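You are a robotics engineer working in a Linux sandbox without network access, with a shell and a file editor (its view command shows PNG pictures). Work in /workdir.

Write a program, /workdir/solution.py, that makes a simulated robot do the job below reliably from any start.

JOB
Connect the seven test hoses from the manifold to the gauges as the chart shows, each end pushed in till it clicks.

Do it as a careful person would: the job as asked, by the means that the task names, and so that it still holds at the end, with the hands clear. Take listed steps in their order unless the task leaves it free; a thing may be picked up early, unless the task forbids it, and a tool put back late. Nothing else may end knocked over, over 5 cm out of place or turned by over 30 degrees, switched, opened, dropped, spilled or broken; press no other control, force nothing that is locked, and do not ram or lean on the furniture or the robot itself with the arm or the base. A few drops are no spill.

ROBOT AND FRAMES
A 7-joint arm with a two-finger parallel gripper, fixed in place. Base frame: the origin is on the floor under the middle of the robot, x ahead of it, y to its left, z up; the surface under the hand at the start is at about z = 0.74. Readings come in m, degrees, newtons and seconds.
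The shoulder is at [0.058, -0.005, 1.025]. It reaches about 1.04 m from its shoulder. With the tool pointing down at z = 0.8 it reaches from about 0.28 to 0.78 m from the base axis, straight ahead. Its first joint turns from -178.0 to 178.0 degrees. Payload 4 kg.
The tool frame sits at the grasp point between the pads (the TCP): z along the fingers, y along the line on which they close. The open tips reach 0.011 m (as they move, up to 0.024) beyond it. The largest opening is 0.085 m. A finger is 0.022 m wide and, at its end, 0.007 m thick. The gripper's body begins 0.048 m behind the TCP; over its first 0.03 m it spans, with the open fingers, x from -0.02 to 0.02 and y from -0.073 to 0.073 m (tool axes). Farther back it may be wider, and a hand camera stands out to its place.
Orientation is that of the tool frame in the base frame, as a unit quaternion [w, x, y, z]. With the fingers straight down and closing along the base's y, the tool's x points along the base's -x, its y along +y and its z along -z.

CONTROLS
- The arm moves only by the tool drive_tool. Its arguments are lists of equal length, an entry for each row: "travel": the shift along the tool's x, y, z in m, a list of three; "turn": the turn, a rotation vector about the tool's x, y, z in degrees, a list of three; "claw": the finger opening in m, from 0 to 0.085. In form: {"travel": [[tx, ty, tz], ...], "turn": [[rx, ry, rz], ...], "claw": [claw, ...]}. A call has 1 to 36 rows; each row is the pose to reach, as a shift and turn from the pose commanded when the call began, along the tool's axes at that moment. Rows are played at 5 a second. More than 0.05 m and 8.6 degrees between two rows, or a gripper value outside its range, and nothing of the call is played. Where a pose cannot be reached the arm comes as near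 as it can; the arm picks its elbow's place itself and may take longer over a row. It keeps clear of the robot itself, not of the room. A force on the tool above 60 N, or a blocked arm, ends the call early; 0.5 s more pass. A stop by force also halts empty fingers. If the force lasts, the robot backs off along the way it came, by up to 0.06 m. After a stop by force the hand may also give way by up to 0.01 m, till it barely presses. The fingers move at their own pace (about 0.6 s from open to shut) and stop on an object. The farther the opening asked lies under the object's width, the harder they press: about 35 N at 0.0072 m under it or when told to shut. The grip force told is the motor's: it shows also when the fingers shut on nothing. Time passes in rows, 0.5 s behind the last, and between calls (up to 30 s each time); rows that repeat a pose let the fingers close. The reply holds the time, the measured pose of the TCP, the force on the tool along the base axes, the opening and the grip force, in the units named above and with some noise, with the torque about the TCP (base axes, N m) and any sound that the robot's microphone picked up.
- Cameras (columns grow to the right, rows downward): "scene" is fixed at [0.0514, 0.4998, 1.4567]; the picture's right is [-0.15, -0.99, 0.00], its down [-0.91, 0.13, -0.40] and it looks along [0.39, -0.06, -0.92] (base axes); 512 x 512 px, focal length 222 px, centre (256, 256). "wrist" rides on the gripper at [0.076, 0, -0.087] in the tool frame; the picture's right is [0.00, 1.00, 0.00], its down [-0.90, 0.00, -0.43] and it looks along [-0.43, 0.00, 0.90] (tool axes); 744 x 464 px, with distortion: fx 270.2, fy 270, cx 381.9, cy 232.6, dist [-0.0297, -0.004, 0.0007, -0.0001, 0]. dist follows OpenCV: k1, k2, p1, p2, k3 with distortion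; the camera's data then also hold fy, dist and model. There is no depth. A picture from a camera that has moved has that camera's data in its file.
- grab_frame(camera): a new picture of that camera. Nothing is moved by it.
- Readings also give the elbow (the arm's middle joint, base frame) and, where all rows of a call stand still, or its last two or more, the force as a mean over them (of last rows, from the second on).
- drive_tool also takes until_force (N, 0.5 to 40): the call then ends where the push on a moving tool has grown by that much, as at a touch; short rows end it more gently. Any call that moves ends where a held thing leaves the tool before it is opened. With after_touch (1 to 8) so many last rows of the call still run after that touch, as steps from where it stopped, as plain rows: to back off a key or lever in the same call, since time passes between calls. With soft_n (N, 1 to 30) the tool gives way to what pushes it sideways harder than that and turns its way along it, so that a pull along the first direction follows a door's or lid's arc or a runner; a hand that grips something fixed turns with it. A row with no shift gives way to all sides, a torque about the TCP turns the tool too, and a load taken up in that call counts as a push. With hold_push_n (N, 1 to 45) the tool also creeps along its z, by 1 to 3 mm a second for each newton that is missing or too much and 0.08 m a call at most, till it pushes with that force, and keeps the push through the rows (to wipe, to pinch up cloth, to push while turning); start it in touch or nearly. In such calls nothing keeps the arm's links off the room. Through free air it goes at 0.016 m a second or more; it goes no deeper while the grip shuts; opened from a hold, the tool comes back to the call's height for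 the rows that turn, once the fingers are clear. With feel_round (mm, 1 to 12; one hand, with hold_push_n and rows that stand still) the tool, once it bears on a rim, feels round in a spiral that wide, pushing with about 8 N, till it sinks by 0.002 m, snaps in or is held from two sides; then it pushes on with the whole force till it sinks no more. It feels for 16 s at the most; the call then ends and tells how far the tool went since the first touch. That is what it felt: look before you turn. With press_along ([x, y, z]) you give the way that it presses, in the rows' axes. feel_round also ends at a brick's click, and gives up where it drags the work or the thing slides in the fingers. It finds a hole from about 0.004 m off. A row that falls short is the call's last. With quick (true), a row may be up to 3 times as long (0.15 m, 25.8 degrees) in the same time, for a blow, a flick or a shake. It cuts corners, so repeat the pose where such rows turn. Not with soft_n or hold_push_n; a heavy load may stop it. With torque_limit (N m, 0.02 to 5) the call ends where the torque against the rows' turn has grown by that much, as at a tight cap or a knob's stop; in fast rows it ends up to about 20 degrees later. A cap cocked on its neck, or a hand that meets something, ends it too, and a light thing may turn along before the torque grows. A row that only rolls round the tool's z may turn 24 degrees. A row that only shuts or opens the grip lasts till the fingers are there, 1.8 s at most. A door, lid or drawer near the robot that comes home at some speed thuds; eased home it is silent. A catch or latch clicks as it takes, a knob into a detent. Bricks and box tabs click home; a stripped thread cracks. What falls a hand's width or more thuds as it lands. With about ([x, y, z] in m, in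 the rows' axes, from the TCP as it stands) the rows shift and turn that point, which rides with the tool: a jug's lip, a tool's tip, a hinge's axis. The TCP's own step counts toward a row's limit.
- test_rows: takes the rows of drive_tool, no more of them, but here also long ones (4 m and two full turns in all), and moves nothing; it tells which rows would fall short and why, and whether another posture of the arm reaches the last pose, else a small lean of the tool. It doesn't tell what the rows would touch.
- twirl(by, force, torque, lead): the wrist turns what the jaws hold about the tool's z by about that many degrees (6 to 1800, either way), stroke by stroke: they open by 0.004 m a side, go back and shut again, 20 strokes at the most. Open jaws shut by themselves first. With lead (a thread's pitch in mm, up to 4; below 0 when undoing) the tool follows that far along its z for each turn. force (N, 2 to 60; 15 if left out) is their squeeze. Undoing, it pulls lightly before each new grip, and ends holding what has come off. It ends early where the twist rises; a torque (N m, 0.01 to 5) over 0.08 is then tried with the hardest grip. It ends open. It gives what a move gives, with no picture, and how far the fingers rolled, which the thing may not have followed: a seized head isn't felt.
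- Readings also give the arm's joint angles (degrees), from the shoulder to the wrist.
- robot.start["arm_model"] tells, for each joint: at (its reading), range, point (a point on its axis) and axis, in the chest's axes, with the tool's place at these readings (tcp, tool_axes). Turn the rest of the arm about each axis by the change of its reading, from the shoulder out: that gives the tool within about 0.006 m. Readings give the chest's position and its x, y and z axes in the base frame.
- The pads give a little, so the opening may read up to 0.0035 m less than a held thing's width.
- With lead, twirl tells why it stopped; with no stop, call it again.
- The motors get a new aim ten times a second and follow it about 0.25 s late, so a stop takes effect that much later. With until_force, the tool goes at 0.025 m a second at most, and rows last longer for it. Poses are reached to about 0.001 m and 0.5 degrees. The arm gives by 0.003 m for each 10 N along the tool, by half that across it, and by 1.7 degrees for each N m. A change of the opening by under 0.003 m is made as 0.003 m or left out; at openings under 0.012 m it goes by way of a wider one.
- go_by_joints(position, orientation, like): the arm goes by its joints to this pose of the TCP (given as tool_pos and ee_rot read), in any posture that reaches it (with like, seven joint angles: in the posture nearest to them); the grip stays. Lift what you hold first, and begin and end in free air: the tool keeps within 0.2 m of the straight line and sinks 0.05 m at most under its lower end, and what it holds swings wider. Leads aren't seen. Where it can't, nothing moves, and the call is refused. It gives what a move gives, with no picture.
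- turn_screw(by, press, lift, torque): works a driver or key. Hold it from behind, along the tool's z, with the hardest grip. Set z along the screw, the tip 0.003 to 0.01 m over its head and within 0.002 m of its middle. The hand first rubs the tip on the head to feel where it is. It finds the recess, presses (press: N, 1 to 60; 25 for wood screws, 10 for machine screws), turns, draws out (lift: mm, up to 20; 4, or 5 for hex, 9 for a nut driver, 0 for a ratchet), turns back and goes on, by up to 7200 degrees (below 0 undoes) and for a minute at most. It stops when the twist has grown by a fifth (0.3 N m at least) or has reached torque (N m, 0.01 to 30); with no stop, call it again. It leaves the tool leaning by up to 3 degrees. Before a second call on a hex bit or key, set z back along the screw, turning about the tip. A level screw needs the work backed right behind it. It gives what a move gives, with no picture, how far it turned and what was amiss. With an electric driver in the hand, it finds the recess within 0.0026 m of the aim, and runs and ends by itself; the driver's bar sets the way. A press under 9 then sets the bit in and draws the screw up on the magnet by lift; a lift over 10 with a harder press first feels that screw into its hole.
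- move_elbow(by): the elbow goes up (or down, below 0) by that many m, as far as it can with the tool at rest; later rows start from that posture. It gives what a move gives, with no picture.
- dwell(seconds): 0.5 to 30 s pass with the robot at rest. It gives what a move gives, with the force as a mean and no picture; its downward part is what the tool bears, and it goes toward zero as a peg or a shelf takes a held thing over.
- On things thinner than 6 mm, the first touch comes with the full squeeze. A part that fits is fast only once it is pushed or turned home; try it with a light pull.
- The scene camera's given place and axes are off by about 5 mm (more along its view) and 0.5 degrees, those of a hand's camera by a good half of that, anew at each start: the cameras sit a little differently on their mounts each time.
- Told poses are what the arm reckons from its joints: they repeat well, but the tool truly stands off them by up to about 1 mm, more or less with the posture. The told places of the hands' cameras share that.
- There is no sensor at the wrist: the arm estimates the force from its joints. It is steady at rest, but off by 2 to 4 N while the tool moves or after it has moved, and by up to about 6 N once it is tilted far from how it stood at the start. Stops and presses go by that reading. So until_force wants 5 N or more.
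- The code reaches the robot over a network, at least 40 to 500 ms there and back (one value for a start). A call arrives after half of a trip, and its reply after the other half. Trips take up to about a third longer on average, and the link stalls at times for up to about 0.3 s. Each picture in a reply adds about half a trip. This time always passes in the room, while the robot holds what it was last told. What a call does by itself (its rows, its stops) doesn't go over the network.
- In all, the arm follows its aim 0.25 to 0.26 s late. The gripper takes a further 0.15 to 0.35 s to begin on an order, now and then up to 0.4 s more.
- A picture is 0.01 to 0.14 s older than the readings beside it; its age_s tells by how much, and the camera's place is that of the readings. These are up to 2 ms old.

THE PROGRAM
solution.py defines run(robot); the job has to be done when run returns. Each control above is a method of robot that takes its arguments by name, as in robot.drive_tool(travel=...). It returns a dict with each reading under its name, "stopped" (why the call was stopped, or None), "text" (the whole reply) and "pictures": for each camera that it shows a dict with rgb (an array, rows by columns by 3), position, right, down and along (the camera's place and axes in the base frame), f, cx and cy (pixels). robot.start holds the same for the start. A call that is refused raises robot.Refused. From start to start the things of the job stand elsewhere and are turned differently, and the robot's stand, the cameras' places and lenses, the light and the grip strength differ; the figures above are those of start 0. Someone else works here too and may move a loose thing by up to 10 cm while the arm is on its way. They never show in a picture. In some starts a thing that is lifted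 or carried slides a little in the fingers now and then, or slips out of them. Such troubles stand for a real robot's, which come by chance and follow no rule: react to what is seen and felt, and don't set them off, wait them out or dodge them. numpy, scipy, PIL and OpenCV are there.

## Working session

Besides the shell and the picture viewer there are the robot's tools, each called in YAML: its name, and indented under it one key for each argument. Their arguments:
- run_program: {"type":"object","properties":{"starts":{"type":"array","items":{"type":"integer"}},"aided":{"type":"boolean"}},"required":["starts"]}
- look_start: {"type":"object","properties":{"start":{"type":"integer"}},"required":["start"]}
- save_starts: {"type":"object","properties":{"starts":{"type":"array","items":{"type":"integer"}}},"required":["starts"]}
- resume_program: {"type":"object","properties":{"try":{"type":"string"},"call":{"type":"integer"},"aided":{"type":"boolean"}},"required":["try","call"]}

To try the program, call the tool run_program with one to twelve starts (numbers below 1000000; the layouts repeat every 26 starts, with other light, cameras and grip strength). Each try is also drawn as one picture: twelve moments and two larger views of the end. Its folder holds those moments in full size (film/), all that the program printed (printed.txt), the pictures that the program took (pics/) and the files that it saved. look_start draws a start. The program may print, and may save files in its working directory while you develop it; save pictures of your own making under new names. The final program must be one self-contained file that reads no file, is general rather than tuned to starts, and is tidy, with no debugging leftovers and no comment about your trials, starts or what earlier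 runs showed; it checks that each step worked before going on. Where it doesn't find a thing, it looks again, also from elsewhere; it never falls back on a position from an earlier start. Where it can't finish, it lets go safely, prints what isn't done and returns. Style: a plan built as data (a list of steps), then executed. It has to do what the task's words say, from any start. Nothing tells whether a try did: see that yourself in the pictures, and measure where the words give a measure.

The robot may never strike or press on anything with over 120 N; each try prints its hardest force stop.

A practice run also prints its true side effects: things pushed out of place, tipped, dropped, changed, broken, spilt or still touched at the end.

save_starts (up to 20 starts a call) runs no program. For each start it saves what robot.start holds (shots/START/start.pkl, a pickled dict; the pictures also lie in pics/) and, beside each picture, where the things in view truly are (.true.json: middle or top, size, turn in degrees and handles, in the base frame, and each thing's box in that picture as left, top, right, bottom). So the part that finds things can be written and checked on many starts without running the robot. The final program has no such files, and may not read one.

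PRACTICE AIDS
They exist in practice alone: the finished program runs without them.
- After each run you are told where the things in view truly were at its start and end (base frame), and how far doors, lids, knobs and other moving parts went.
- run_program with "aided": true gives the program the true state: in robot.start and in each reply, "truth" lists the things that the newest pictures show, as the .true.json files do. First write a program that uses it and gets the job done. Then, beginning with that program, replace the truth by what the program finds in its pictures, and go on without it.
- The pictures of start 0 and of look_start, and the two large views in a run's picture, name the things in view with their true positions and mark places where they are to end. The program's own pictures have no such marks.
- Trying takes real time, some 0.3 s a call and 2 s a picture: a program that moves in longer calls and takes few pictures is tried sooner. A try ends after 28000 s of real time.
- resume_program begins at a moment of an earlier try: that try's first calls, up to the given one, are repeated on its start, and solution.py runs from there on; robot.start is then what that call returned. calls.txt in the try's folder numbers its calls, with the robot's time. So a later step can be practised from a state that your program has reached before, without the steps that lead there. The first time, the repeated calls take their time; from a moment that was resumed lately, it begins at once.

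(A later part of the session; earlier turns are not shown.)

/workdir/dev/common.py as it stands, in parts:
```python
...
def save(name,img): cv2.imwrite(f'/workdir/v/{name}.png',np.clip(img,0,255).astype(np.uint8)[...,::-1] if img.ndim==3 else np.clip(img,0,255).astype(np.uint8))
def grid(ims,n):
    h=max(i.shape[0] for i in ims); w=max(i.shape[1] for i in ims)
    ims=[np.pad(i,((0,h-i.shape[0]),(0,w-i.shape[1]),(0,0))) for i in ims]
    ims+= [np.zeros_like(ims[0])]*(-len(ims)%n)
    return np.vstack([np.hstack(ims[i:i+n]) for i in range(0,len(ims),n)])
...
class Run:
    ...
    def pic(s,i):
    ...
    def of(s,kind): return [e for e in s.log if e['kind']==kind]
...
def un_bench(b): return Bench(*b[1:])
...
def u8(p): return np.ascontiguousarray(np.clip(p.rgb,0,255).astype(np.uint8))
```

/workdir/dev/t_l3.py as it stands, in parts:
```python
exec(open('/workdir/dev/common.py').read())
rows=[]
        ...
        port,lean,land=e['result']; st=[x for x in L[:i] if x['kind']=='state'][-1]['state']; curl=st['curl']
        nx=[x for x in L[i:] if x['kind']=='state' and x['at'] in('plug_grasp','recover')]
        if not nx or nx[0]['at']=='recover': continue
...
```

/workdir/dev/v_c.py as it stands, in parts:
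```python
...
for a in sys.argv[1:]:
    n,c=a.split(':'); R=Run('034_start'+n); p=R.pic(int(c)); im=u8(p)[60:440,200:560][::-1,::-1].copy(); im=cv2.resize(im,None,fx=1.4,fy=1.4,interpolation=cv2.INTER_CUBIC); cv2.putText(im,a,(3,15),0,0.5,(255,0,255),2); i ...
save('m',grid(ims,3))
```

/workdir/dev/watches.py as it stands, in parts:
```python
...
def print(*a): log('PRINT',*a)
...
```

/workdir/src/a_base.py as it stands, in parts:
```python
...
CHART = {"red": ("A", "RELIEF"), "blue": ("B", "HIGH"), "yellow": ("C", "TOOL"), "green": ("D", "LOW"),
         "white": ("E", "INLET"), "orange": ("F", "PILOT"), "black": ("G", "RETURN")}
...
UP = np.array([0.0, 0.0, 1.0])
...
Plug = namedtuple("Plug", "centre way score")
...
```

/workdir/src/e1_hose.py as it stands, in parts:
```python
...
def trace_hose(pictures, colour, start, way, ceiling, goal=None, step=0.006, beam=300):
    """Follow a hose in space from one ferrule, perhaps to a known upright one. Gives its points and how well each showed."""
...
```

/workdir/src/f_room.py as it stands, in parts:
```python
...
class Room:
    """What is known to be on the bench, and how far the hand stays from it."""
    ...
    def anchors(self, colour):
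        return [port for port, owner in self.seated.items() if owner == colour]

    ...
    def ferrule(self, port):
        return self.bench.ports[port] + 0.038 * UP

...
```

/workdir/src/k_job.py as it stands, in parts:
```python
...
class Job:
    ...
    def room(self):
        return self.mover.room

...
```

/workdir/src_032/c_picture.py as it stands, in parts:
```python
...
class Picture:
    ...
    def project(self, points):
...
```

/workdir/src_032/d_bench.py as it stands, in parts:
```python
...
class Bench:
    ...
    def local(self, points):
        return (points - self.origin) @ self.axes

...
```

```bash
cd /workdir && export OMP_NUM_THREADS=1 OPENBLAS_NUM_THREADS=1 && cat > dev/t_ar2.py <<'E'
exec(open('/workdir/dev/common.py').read())
ims=[]
for a in sys.argv[1:]:
    n,c=a.split(':'); R=Run('034_start'+n); e=[e for e in R.of('locate') if e['call']>=int(c)][0]; P=[R.pic(p) for p in e['result']]
    s=[x for x in R.of('state') if x['at']=='plug_grasp' and x['call']==e['call']][0]['state']; b=un_bench(s['bench']); room=Room(b); room.seated=s['seated']
    plug=Plug(*s['hoses'][e['args'][0]][2][0]); I=[u8(p) for p in P[-2:]]
    for col in CHART:
        an=room.anchors(col)
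        if len(an)==2 and np.linalg.norm(b.ports[an].mean(0)-plug.centre)<0.2:
            t=time.time(); pts,seen=trace_hose(P,col,room.ferrule(an[0]),UP,0.22,room.ferrule(an[1]))
            d=np.linalg.norm(pts-plug.centre,axis=1); k=d.argmin()
            print(a,col,'seen %.2f near %.0f seen there %.2f'%(seen.mean(),d[k]*1000,seen[max(k-3,0):k+4].mean()),(b.local(pts[k])*1000).round(),'%.1fs'%(time.time()-t))
            for im,p in zip(I,P[-2:]):
                for q,w in zip(p.project(pts),seen): cv2.circle(im,tuple(q.round().astype(int)),1,(0,255,255) if w>0.3 else (255,0,255),-1)
    for im,p in zip(I,P[-2:]):
        u,v=p.project(plug.centre).round().astype(int); im=np.pad(im,((200,200),(200,200),(0,0)))[v+200-130:v+200+130,u+200-190:u+200+190].copy(); cv2.putText(im,a,(3,15),0,0.5,(255,0,255),2); ims.append(im)
save('m',grid(ims,4))
E
python3 dev/t_ar2.py 17:609 1:858 7:755 10:1050 13:775 3:945 10:225 7:170
```

```text
17:609 white seen 0.52 near 91 seen there 0.64 [127.  55.  60.] 0.3s
17:609 black seen 0.65 near 88 seen there 0.68 [204.  63.  86.] 0.2s
1:858 red seen 0.60 near 75 seen there 0.69 [-183.   55.   86.] 0.2s
1:858 yellow seen 0.54 near 154 seen there 0.77 [-45.   0.  80.] 0.2s
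1:858 green seen 0.30 near 99 seen there 0.02 [-121.   95.  106.] 0.2s
7:755 red seen 0.54 near 124 seen there 0.77 [-135.    0.   80.] 0.2s
10:1050 red seen 0.47 near 142 seen there 0.77 [-135.    0.   80.] 0.2s
13:775 red seen 0.57 near 100 seen there 0.77 [-135.   -0.   80.] 0.2s
13:775 green seen 0.45 near 147 seen there 0.20 [-114.   18.  121.] 0.2s
3:945 red seen 0.59 near 123 seen there 0.77 [-135.    0.   80.] 0.2s
10:225 white seen 0.45 near 94 seen there 0.45 [135. 133.  80.] 0.2s
7:170 white seen 0.42 near 138 seen there 0.57 [121. 138.  85.] 0.3s
```

View /workdir/v/m.png

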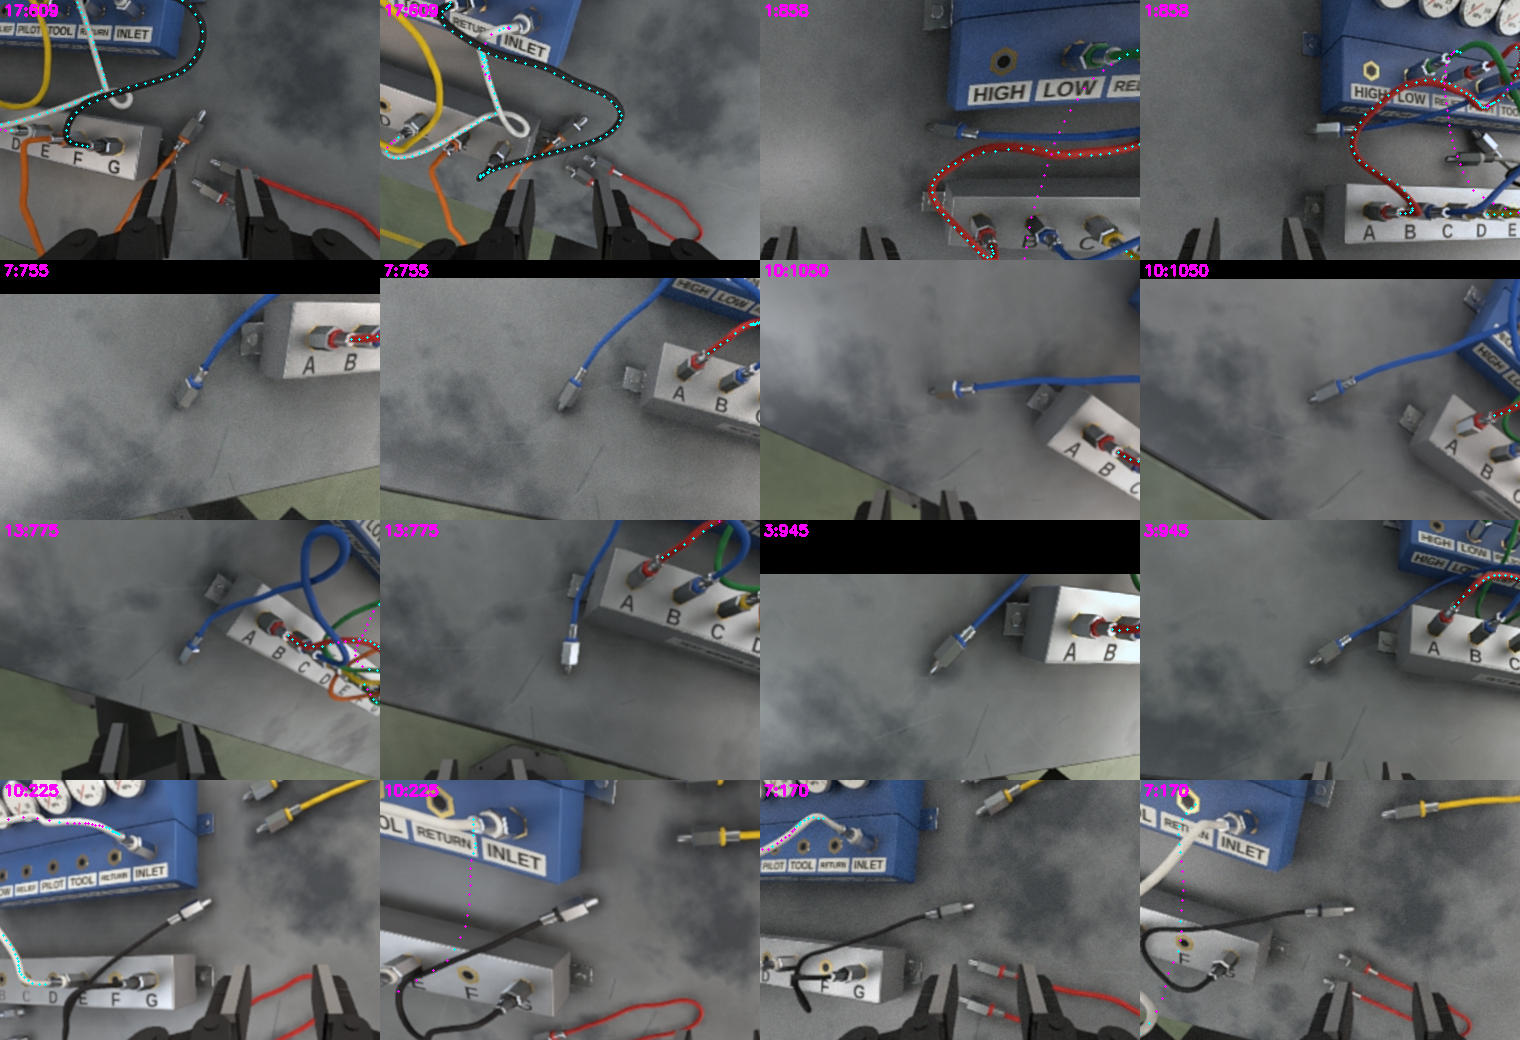

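```bash
cd /workdir && wc -l src/* && cat src/a_base.py src/b_arm.py
```

```text
   130 src/a_base.py
   213 src/b_arm.py
    86 src/c_picture.py
   116 src/d_bench.py
   262 src/e1_hose.py
    52 src/e2_grasp.py
   127 src/f_room.py
    94 src/g_motion.py
   176 src/h_finder.py
   358 src/i_hands.py
   248 src/j_plugger.py
   147 src/k_job.py
  2009 total
"""Connect the seven test hoses from the manifold to the gauges as the chart shows.

The bench frame has its origin on the table under the manifold's middle port,
x along the ports from A to G, y toward the gauges and z up.
"""
from collections import namedtuple
from functools import partial
from itertools import product

import cv2
import numpy as np
from scipy import ndimage, optimize, spatial
from scipy.spatial.transform import Rotation

TABLE = 0.74
PORT_HEIGHT = 0.042
PORT_PITCH = 0.045
GAUGE_ROW = 0.13
TABLE_EDGE = -0.165
HOSE_LENGTH = 0.336
SWING_ROWS = 5  # a hanging hose swings to and fro once in so many rows
MAST = np.array([-0.053, 0.177, 1.52])
HUES = {"red": 3, "orange": 28, "yellow": 71, "green": 142, "blue": 245}

# The chart: for each hose, its manifold port and its gauge.
CHART = {"red": ("A", "RELIEF"), "blue": ("B", "HIGH"), "yellow": ("C", "TOOL"), "green": ("D", "LOW"),
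         "white": ("E", "INLET"), "orange": ("F", "PILOT"), "black": ("G", "RETURN")}
PORTS = [*"ABCDEFG", "HIGH", "LOW", "RELIEF", "PILOT", "TOOL", "RETURN", "INLET"]
ENDS = {colour: [PORTS.index(name) for name in names] for colour, names in CHART.items()}

UP = np.array([0.0, 0.0, 1.0])
Pose = namedtuple("Pose", "p R")
Plug = namedtuple("Plug", "centre way score")
Hose = namedtuple("Hose", "points seen plugs")


class Setback(Exception):
    """A step did not work out and may be tried again."""


class Shortfall(Setback):
    """The arm could not follow its rows."""


# ---------------------------------------------------------------- geometry

def unit(v):
    v = np.asarray(v, float)
    return v / np.maximum(np.linalg.norm(v, axis=-1, keepdims=True), 1e-12)


def dot(a, b):
    return (a * b).sum(-1)


def heading(angle):
    """Level unit vectors for angles in radians."""
    return np.stack([np.cos(angle), np.sin(angle), np.zeros_like(angle)], -1)


def at_height(points, height):
    """Points moved up or down to a height over the table."""
    return points * [1, 1, 0] + (TABLE + height) * UP


def turn(axis, degrees):
    return Rotation.from_rotvec(np.radians(degrees) * unit(axis)).as_matrix()


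def frame(z, x):
    """Axes (as columns) with the given z, and x as near as can be to the given one."""
    z = unit(z)
    x = unit(x - z * dot(x, z)[..., None])
    return np.stack([x, np.cross(z, x), np.broadcast_to(z, x.shape)], -1)


def shifted(pose, by):
    return Pose(pose.p + by, pose.R)


def between(a, b, step=0.04, degrees=8.0):
    """Poses from a (left out) to b, no farther apart than the given step and turn."""
    w = Rotation.from_matrix(a.R.T @ b.R).as_rotvec()
    n = int(np.ceil(max(np.linalg.norm(b.p - a.p) / step, np.degrees(np.linalg.norm(w)) / degrees, 0.5)))
    return [Pose(a.p + (b.p - a.p) * k / n, a.R @ Rotation.from_rotvec(w * k / n).as_matrix())
            for k in range(1, n + 1)]


def through(start, poses, step=0.04, degrees=8.0):
    rows = []
    for pose in poses:
        rows += between(rows[-1] if rows else start, pose, step, degrees)
    return rows


def pick_out(poses, k):
    return Pose(poses.p[k], poses.R[k])


def stacked(poses):
    return Pose(np.array([pose.p for pose in poses]), np.array([pose.R for pose in poses]))


def combinations(*choices):
    """Every combination of the choices, as one flat array for each."""
    return [values.ravel() for values in np.meshgrid(*choices)]


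def over(value, limit):
    return np.maximum(value - limit, 0)


def curve(start, out, end, back):
    """Points on a smooth curve that leaves start by out and arrives at end against back."""
    t = np.linspace(0, 1, 60)[:, None]
    return (1 - t) ** 3 * start + 3 * t * (1 - t) * ((1 - t) * (start + out) + t * (end + back)) + t ** 3 * end


def read_pose(reply):
    w, x, y, z = reply["ee_rot"]
    return Pose(np.array(reply["tool_pos"], float), Rotation.from_quat([x, y, z, w]).as_matrix())


def lattice(centre, ex, ey, half_x, half_y, step):
    """A grid of points in a plane, as rows along ey and columns along ex."""
    nx, ny = round(half_x / step), round(half_y / step)
    ys, xs = np.mgrid[-ny:ny + 1, -nx:nx + 1] * step
    return centre + xs[..., None] * ex + ys[..., None] * ey


# ---------------------------------------------------------------- the arm

class Kinematics:
    """The arm's joints, for many postures at once."""

    def __init__(self, start):
        model = start["arm_model"]
        axes, origin = np.array(start["chest axes"]).T, np.array(start["chest position"])
        self.zero = np.radians(model["at"])
        self.limit = np.radians(model["range"])
        self.points = np.array(model["point"]) @ axes.T + origin
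        self.axes = unit(np.array(model["axis"]) @ axes.T)
        self.tool = Pose(axes @ model["tcp"] + origin, axes @ np.array(model["tool_axes"]).T)

    def forward(self, q):
        R, t = np.broadcast_to(np.eye(3), (len(q), 3, 3)), np.zeros((len(q), 3))
        points, axes = [], []
        for i, (point, axis) in enumerate(zip(self.points, self.axes)):
            points.append(R @ point + t)
            axes.append(R @ axis)
            R = R @ Rotation.from_rotvec((q[:, i, None] - self.zero[i]) * axis).as_matrix()
            t = points[-1] - R @ point
        return R @ self.tool.p + t, R @ self.tool.R, np.stack(points, 1), np.stack(axes, 1)

    def mast_gap(self, q):
        """How far the arm's links stay from the mast on the pedestal and from its head."""
        tcp, _, points, _ = self.forward(q)
        corners = [points[:, 1], points[:, 3], points[:, 5], tcp]
        links = np.concatenate([np.linspace(a, b, 12) for a, b in zip(corners, corners[1:])])
        pole = np.linalg.norm((links - MAST)[..., :2], axis=-1) - 0.09
        return np.minimum(pole, np.linalg.norm(links - MAST - [0.04, 0, 0], axis=-1) - 0.125).min(0)

    def solve(self, p, R, margin=4.0):
        """Elbow-up postures for tool poses, and whether they reach them within the limits.

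        Toward the mast, the elbow swivels so that the arm reaches around it.
        """
        wrist = p - 0.31 * R[:, :, 2] - self.points[0]
        q = np.tile([0.0, 0.6, 0.0, 1.4, 0.0, 1.0, 0.0], (len(p), 1))
        bearing = np.arctan2(wrist[:, 1], wrist[:, 0])
        swivel = -np.clip(2 * (bearing - np.radians(80)), 0, np.radians(85))
        q[:, 0], q[:, 2] = bearing + swivel / 2, swivel
        axes = self.forward(q)[3]
        tool_z, forearm = R[:, :, 2], -axes[:, 4]
        hinge = unit(np.cross(forearm, tool_z))
        q[:, 4] = np.arctan2(dot(np.cross(axes[:, 5], hinge), axes[:, 4]), dot(axes[:, 5], hinge))
        q[:, 5] = np.arccos(np.clip(dot(forearm, tool_z), -1, 1))
        _, now, _, axes = self.forward(q)
        q[:, 6] = np.arctan2(dot(np.cross(now[:, :, 0], R[:, :, 0]), axes[:, 6]), dot(now[:, :, 0], R[:, :, 0]))
        low, high = (self.limit + np.radians([margin, -margin])).T
        low[3] = np.radians(12 + margin)
        for k in range(24):
            q = np.clip(q, low, high)
            tcp, now, points, axes = self.forward(q)
            error = np.hstack([p - tcp, 0.3 * Rotation.from_matrix(R @ now.transpose(0, 2, 1)).as_rotvec()])
            if k == 23:
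                break
            J = np.concatenate([np.cross(axes, tcp[:, None] - points), 0.3 * axes], 2)
            drift = np.zeros_like(q)
            drift[:, 2] = 0.3 * (swivel - q[:, 2]) * (k < 14)
            for _ in range(2):
                rest = error - np.einsum("nj,njk->nk", drift, J)
                gram = J.transpose(0, 2, 1) @ J + 2e-4 * np.eye(6)
                step = drift + (J @ np.linalg.solve(gram, rest[..., None]))[..., 0]
                free = ~(((q <= low) & (step < 0)) | ((q >= high) & (step > 0)))
                J, drift = J * free[..., None], drift * free
            q = q + step * np.minimum(1, 0.4 / np.maximum(abs(step).max(1, keepdims=True), 1e-9))
        return q, (np.linalg.norm(error, axis=1) < 0.002) & (abs(q[:, 2] - swivel) < np.radians(50)) & (self.mast_gap(q) > 0)


class Arm:
    """Moves the tool through poses given in the base frame and takes pictures."""

    def __init__(self, robot):
        self.robot = robot
        self.joints = Kinematics(robot.start)
        self.reply = robot.start
        self.aim = read_pose(robot.start)
        self.claw = 0.085
        self.clicks = self.pops = 0
        self.mount = np.zeros(6)
        self.balance = np.ones(3, np.float32)
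        self.eyes = []
        self._note_eye(Picture(robot.start["pictures"]["wrist"]))

    @property
    def pose(self):
        return read_pose(self.reply)

    @property
    def posture(self):
        return np.radians(self.reply["joint angles"])

    @property
    def force(self):
        return np.array(self.reply.get("mean force", self.reply["wrist_force"]))

    @property
    def opening(self):
        return self.reply["opening"]

    def _listen(self, reply):
        sounds = " ".join(line for line in reply["text"].splitlines() if line.startswith("heard"))
        self.clicks += "snap" in sounds or "click" in sounds
        self.pops += sounds.count("pop")
        if "pop" in sounds:
            self.aim = self.pose
            raise Setback("a plug was pulled out of its port")

    def _note(self, reply):
        self.reply = reply
        self._listen(reply)

    def _note_eye(self, picture):
        """Keep the hand camera's told pose in the tool frame, as a median over the pictures."""
        tool = self.pose
        self.eyes.append(np.c_[tool.R.T @ picture.told.R, tool.R.T @ (picture.told.p - tool.p)])
        eye = np.median(self.eyes, 0)
        self.eye = Pose(eye[:, 3], Rotation.from_matrix(eye[:, :3]).as_matrix())

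    def _drive(self, rows, force=None):
        """Play rows, perhaps only till the hand meets a force. Tells whether it did."""
        start, guard = self.aim, {"until_force": force} if force else {}
        self._note(self.robot.drive_tool(
            travel=[(start.R.T @ (row.p - start.p)).tolist() for row in rows],
            turn=[Rotation.from_matrix(start.R.T @ row.R).as_rotvec(degrees=True).tolist() for row in rows],
            claw=[self.claw] * len(rows), **guard))
        stopped, short = self.reply["stopped"] or "", "out of reach" in self.reply["text"]
        self.aim = self.pose if stopped or short else rows[-1]
        if short:
            raise Shortfall("the hand fell short")
        if stopped and "as was asked" not in stopped:
            raise Setback("the hand was stopped")
        return bool(stopped)

    def move(self, *poses, claw=None, step=0.03, degrees=7.0, rest=0):
        """Go straight through the poses."""
        if claw is not None:
            self.claw = float(claw)
        rows = through(self.aim, poses or [self.aim], step, degrees)
        rows += rows[-1:] * rest
        for first in range(0, len(rows), 20):
            self._drive(rows[first:first + 20])

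    def feel(self, shift, force, step):
        """Go straight by a shift, or till the hand meets something. Tells whether it did."""
        start = self.aim
        met = self._drive(between(start, shifted(start, shift), max(step, np.linalg.norm(shift) / 30)), force)
        if met:
            self.aim = shifted(start, unit(shift) * dot(self.pose.p - start.p, unit(shift)))
        return met

    def _joint_way(self, pose, posture, shares):
        """Poses at shares of the way on which the joints turn evenly to the posture of a pose."""
        shares = np.r_[0, shares, 1][:, None]
        p, R = self.joints.forward(self.posture + shares * (posture - self.posture))[:2]
        blend = np.hstack([1 - shares, shares])
        errors = Rotation.from_matrix([self.aim.R @ R[0].T, pose.R @ R[-1].T]).as_rotvec()
        p, R = p + blend @ [self.aim.p - p[0], pose.p - p[-1]], Rotation.from_rotvec(blend @ errors).as_matrix() @ R
        return [Pose(*row) for row in zip(p, R)][1:-1]

    def glide(self, pose, posture, force=None):
        """Go to a pose as the joints would, so gently that a hanging hose is not set swinging.

        With a force, the hand stops where it is held back by that much, and gives way. Tells whether it did.
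        """
        steps = len(through(self.aim, self._joint_way(pose, posture, [0.25, 0.5, 0.75, 1]), 0.035, 6.5))
        if steps > 22:
            return (self.glide(*self._joint_way(pose, posture, [0.5]), (self.posture + posture) / 2, force)
                    or self.glide(pose, posture, force))
        start, speeds = self.aim, np.convolve(np.ones(steps), np.convolve(*np.ones((2, 1 if force else SWING_ROWS))))
        rows = through(start, self._joint_way(pose, posture, np.cumsum(speeds) / speeds.sum()), 0.048, 8.3)
        try:
            held_back = self._drive(rows, force)
        except Shortfall:
            self.swing(pose, posture)
            return False
        if held_back:
            self.move(shifted(self.aim, 0.015 * unit(start.p - self.aim.p)))
        return held_back

    def swing(self, pose, posture):
        """Go to a pose in free air by the joints."""
        x, y, z, w = Rotation.from_matrix(pose.R).as_quat()
        try:
            self._note(self.robot.go_by_joints(position=pose.p.tolist(), orientation=[w, x, y, z],
                                               like=np.degrees(posture).tolist()))
        except self.robot.Refused:
            if min(pose.p[2], self.aim.p[2]) < TABLE + 0.14:
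                raise Setback("the arm found no way to a pose") from None
            self.move(pose)
        self.aim = pose
        if self.reply["stopped"] or np.linalg.norm(self.pose.p - pose.p) > 0.005:
            self.aim = self.pose
            raise Setback("the arm was stopped on its way")

    def wait(self, seconds):
        self._note(self.robot.dwell(seconds=seconds))

    def look(self, camera="wrist"):
        reply = self.robot.grab_frame(camera=camera)
        self._listen(reply)
        picture = Picture(reply["pictures"][camera])
        if camera == "wrist":
            self._note_eye(picture)
            axes = picture.told.R @ self.eye.R.T
            picture.tool = Pose(picture.told.p - axes @ self.eye.p, axes)
            picture.rgb *= self.balance
            picture.remount(self.mount)
            picture.hide_fingers(self.opening)
        return picture
```

```bash
cd /workdir && cat src/f_room.py src/g_motion.py
```

```text
# ---------------------------------------------------------------- clearance

FINGER = [(x, y, z, 0) for x in (-11, 0, 11) for y in (0, 7) for z in (24, 14)] + [
    (x * side, y, z, radius) for side in (-1, 1)
    for x, y, z, radius in ((4, 7, 2, 8), (4, 7, -13, 8), (6, 20, -28, 12), (6, 8, -40, 13), (6, 34, -55, 14))]
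BODY = [(0, -25, -70, 22), (0, 0, -70, 22), (0, 25, -70, 22), (85, -10, -95, 22), (85, 10, -95, 22),
        (55, 0, -100, 18), (55, -25, -150, 27), (55, 25, -150, 27), (-42, 0, -98, 25)] + [
    (0, 0, z, 46) for z in range(-115, -340, -40)]


def hand_balls(opening):
    """Centres (tool frame) and radii of balls that make up the hand."""
    fingers = [(x, side * (y + 500 * opening), z, radius) for x, y, z, radius in FINGER for side in (-1, 1)]
    balls = np.array(fingers + BODY) / 1000
    return balls[:, :3], balls[:, 3]


def outside(*beyond):
    """Signed distance from a box, given how far points lie beyond it along each axis."""
    beyond = np.stack(np.broadcast_arrays(*beyond))
    return np.linalg.norm(np.maximum(beyond, 0), axis=0) + np.minimum(beyond.max(0), 0)


def hose_gap(points, hoses):
    """Distance from hoses and their loose plugs."""
    gap = np.full(points.shape[:-1], 0.1)
    plugs = [plug.centre + along * plug.way for hose in hoses for plug in hose.plugs
             for along in (-0.017, -0.007, 0.002, 0.009, 0.018)]
    for cloud, radius in (([point for hose in hoses for point in hose.points], 0.0025), (plugs, 0.008)):
        if cloud:
            gap = np.minimum(gap, spatial.cKDTree(cloud).query(points, distance_upper_bound=0.11)[0] - radius)
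    return gap


def without(hose, handle):
    """A hose less the plug or stretch that is to be taken."""
    along = (hose.points - handle.centre) @ handle.way
    beside = np.linalg.norm(hose.points - handle.centre - along[:, None] * handle.way, axis=1)
    return Hose(hose.points[(abs(along) > 0.045) | (beside > 0.004 + 0.25 * abs(along))], None,
                [plug for plug in hose.plugs if np.linalg.norm(plug.centre - handle.centre) > 0.008])


def guessed(points):
    """A hose that is believed to run through points, but has not been seen there."""
    return Hose(points, np.zeros(len(points)), [])


def arch(ferrule, other):
    return guessed(curve(ferrule, 0.17 * UP, other, 0.17 * UP))


def trailing(ferrule, end):
    return guessed(curve(ferrule, 0.09 * UP, end, 0.3 * (ferrule - end)))


def outline(hose):
    """The points of a hose and its plugs, and how well each showed."""
    plugs = [plug.centre + along * plug.way for plug in hose.plugs for along in np.arange(-0.018, 0.025, 0.006)]
    return np.vstack([hose.points, *plugs]), np.r_[hose.seen, np.full(len(plugs), 0.5)]


def crossings(upper, lower):
    """How many more times one hose passes over another than under it."""
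    (a, a_seen), (b, b_seen) = outline(upper), outline(lower)
    apart = np.linalg.norm((a[:, None] - b)[..., :2], axis=-1)
    places, count = ndimage.label(apart < 0.0075, np.ones((3, 3)))
    total = 0
    for i, j in ndimage.minimum_position(apart, places, range(1, count + 1)):
        if apart[i, j] < 0.0043:
            here, there = slice(max(i - 1, 0), i + 2), slice(max(j - 1, 0), j + 2)
            total += np.sign(125 * (a[here, 2].mean() - b[there, 2].mean()) + a_seen[here].min() - b_seen[there].min())
    return total


class Room:
    """What is known to be on the bench, and how far the hand stays from it."""

    def __init__(self, bench):
        self.bench = bench
        self.hoses = {}
        self.seated = {}
        self.bends = {}
        self.misses = []

    def anchors(self, colour):
        return [port for port, owner in self.seated.items() if owner == colour]

    def seated_plug(self, port):
        return Plug(self.bench.ports[port] + 0.013 * UP, -UP, 1.0)

    def ferrule(self, port):
        return self.bench.ports[port] + 0.038 * UP

    def others(self, colour):
        return [hose for name, hose in self.hoses.items() if name != colour]

    def hindering(self, colour):
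        """The loose hoses that lie on this one, or where it is to go."""
        route = np.linspace(*self.bench.ports[ENDS[colour]], 20)
        own = self.hoses.get(colour)
        return [name for name, hose in self.hoses.items() if name != colour and not self.anchors(name)
                and (own and hose.plugs and crossings(hose, own) > 0
                     or np.linalg.norm((outline(hose)[0][:, None] - route)[..., :2], axis=-1).min() < 0.035)]

    def solid_gap(self, points):
        """Distance from the table, the fixtures, the seated plugs and the space left to the chart."""
        x, y, z = np.moveaxis(self.bench.local(points), -1, 0)
        ends = abs(x) - 0.162
        gaps = [z, outside(ends, abs(y + 0.002) - 0.027, z - PORT_HEIGHT),
                outside(ends, abs(y - 0.1775) - 0.0775, z - PORT_HEIGHT),
                np.maximum(outside(ends, abs(y - 0.2085) - 0.0465, z - 0.105),
                           0.81 * (z - PORT_HEIGHT) - 0.59 * (y - 0.162) - 0.012),
                outside(ends - 0.023, np.minimum(abs(y + 0.002), abs(y - 0.178)) - 0.012, z - 0.01),
                outside(abs(x) - 0.42, 0.89 * (0.27 + 0.5 * over(z, 0.08) - y), z - 0.36)]
        for u, v, _ in self.bench.local(self.bench.ports[list(self.seated)]):
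            away = np.hypot(x - u, y - v)
            gaps += [outside(away - 0.0087, z - 0.064), outside(away - 0.0045, z - 0.08)]
        return np.min(gaps, 0)

    def gaps(self, poses, opening, hoses):
        """For tool poses, the hand's least distance from solids, and that of its fingers and its body from hoses."""
        centres, radii = hand_balls(opening)
        points = poses.p[:, None] + centres @ poses.R.transpose(0, 2, 1)
        soft, fingers = hose_gap(points, hoses) - radii, centres[:, 2] > 0
        return (self.solid_gap(points) - radii).min(1), soft[:, fingers].min(1), soft[:, ~fingers].min(1)


# ---------------------------------------------------------------- moving about the bench

def tilted(facing, tilt, roll=0.0):
    """Tool axes with x toward facing, the fingers tipped that way by tilt and sideways by roll (radians)."""
    tilt, roll = np.asarray(tilt)[..., None], np.asarray(roll)[..., None]
    down = np.sin(roll) * np.cross(UP, facing) - np.cos(roll) * UP
    return frame(np.sin(tilt) * facing + np.cos(tilt) * down, facing)


class Mover:
    """Chooses poses and ways for the hand that the arm can reach and that are clear of the room."""

    def __init__(self, arm):
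        self.arm, self.room = arm, None
        self.random = np.random.default_rng(0)
        arm.move(claw=READY)
        self.sight = arm.look()

    def postures(self, poses):
        """Postures for tool poses, with a cost that is infinite out of reach and high near a limit."""
        q, reached = self.arm.joints.solve(poses.p, poses.R)
        _, _, swivel, elbow, twist, wrist, roll = abs(np.degrees(q)).T
        strain = (over(30, wrist) + over(wrist, 103) + over(30, elbow) + over(elbow, 130) + over(roll, 160)
                  + over(swivel, 15) / 5 + over(twist, 130)) / 15
        return q, np.where(reached, strain, np.inf)

    def inward(self, place):
        return unit((self.arm.joints.points[0] - place) * [1, 1, 0])

    def travel(self, goal, carried=None):
        """Go to a pose by the joints, by way of raised poses where the direct way is not clear."""
        arm, hoses = self.arm, self.room.others(carried)
        ends = [shifted(pose, rise * UP + over(rise, 0.1) * self.inward(pose.p) * (self.reach(pose) > 0.62))
                for pose in (arm.pose, goal) for rise in ((0.0, 0.04, 0.08, 0.13) if carried else (0.0, 0.06, 0.13, 0.22))]
        q, strain = self.postures(stacked(ends))
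        q[0], strain[0] = arm.posture, 0
        routes = [list(dict.fromkeys([0, out, 4 + back, 4])) for out in range(4) for back in range(4)]
        best = (-np.inf, None)
        for route in sorted(routes, key=lambda stops: (len(stops), sum(k % 4 for k in stops))):
            if np.isfinite(strain[route]).all():
                path = np.vstack([np.linspace(q[a], q[b], 25) for a, b in zip(route, route[1:])])
                solid, *soft = self.room.gaps(Pose(*arm.joints.forward(path)[:2]), arm.opening, hoses)
                soft = np.min(soft, 0)
                margin = min(solid.min() - min(0.03, 0.8 * solid[0], 0.8 * solid[-1]),
                             0.1 * (soft.min() - min(0.025, soft[0] - 0.003, soft[-1] - 0.003)), 0)
                best = max(best, (margin, route), key=lambda option: option[0])
                if margin == 0:
                    break
        if best[0] < -0.005:
            raise Setback("there is no clear way to a pose")
        for k in best[1][1:]:
            arm.swing(ends[k], q[k])

    def reach(self, poses):
        """How far the wrist is from the shoulder."""
        return np.linalg.norm(poses.p - 0.31 * poses.R[..., 2] - self.arm.joints.points[1], axis=-1)

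    def view(self, spot, region, facing=None, tilt=0.175, leeway=0.03, count=500):
        """Take a picture of a region's points with the hand camera as near as can be to a spot."""
        arm, random = self.arm, self.random
        facing = arm.pose.R[:, 0] if facing is None else facing
        veer = random.normal(0, 1, count) * random.choice([0.1, 0.5, 1.5], count)
        axes = tilted(heading(np.arctan2(facing[1], facing[0]) + veer), tilt + random.uniform(-0.525, 0.525, count),
                      random.normal(0, 0.25, count))
        inward = self.inward(spot)
        beyond = over(np.linalg.norm(spot - arm.joints.points[0]), 0.72)
        stray = random.normal(0, leeway, (count, 3)) + random.exponential(leeway, (count, 1)) * (inward + UP / 2)
        stray = 2 * random.random((count, 1)) ** 2 * stray + random.uniform(0, 1.5 * beyond, (count, 1)) * inward
        poses = Pose(spot + stray - axes @ arm.eye.p, axes)
        local = (region - poses.p[:, None]) @ axes
        uv = self.sight.project(self.sight.tool.p + local @ self.sight.tool.R.T)
        hidden = 1 - np.mean([self.sight.shows(uv + [0, down]) for down in (-20, 0, 20)], (0, 2))
        solid, *soft = self.room.gaps(poses, READY, self.room.others(None))
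        cost = (8 * hidden + np.linalg.norm(stray, axis=1) / leeway / 2 + abs(veer) + 2 * (1 + axes[:, 2, 2])
                + np.linalg.norm(uv.mean(1) - self.sight.centre + [0, 90], axis=1) / 300)
        cost[(solid < 0.025) | (np.min(soft, 0) < 0.025) | (self.reach(poses) > 0.72)] = np.inf
        order = np.argsort(cost)[:200]
        q, strain = self.postures(pick_out(poses, order))
        cost = cost[order] + strain + 0.3 * abs(q - arm.posture).max(1)
        for k in np.argsort(cost)[:4]:
            if np.isfinite(cost[k]):
                try:
                    self.travel(pick_out(poses, order[k]))
                    return arm.look()
                except Setback:
                    continue
        return None

    def views(self, spots, region, facing=None):
        """Pictures from those of the spots that can be reached."""
        pictures = [self.view(spot, region, facing) for spot in spots]
        return [picture for picture in pictures if picture]
```

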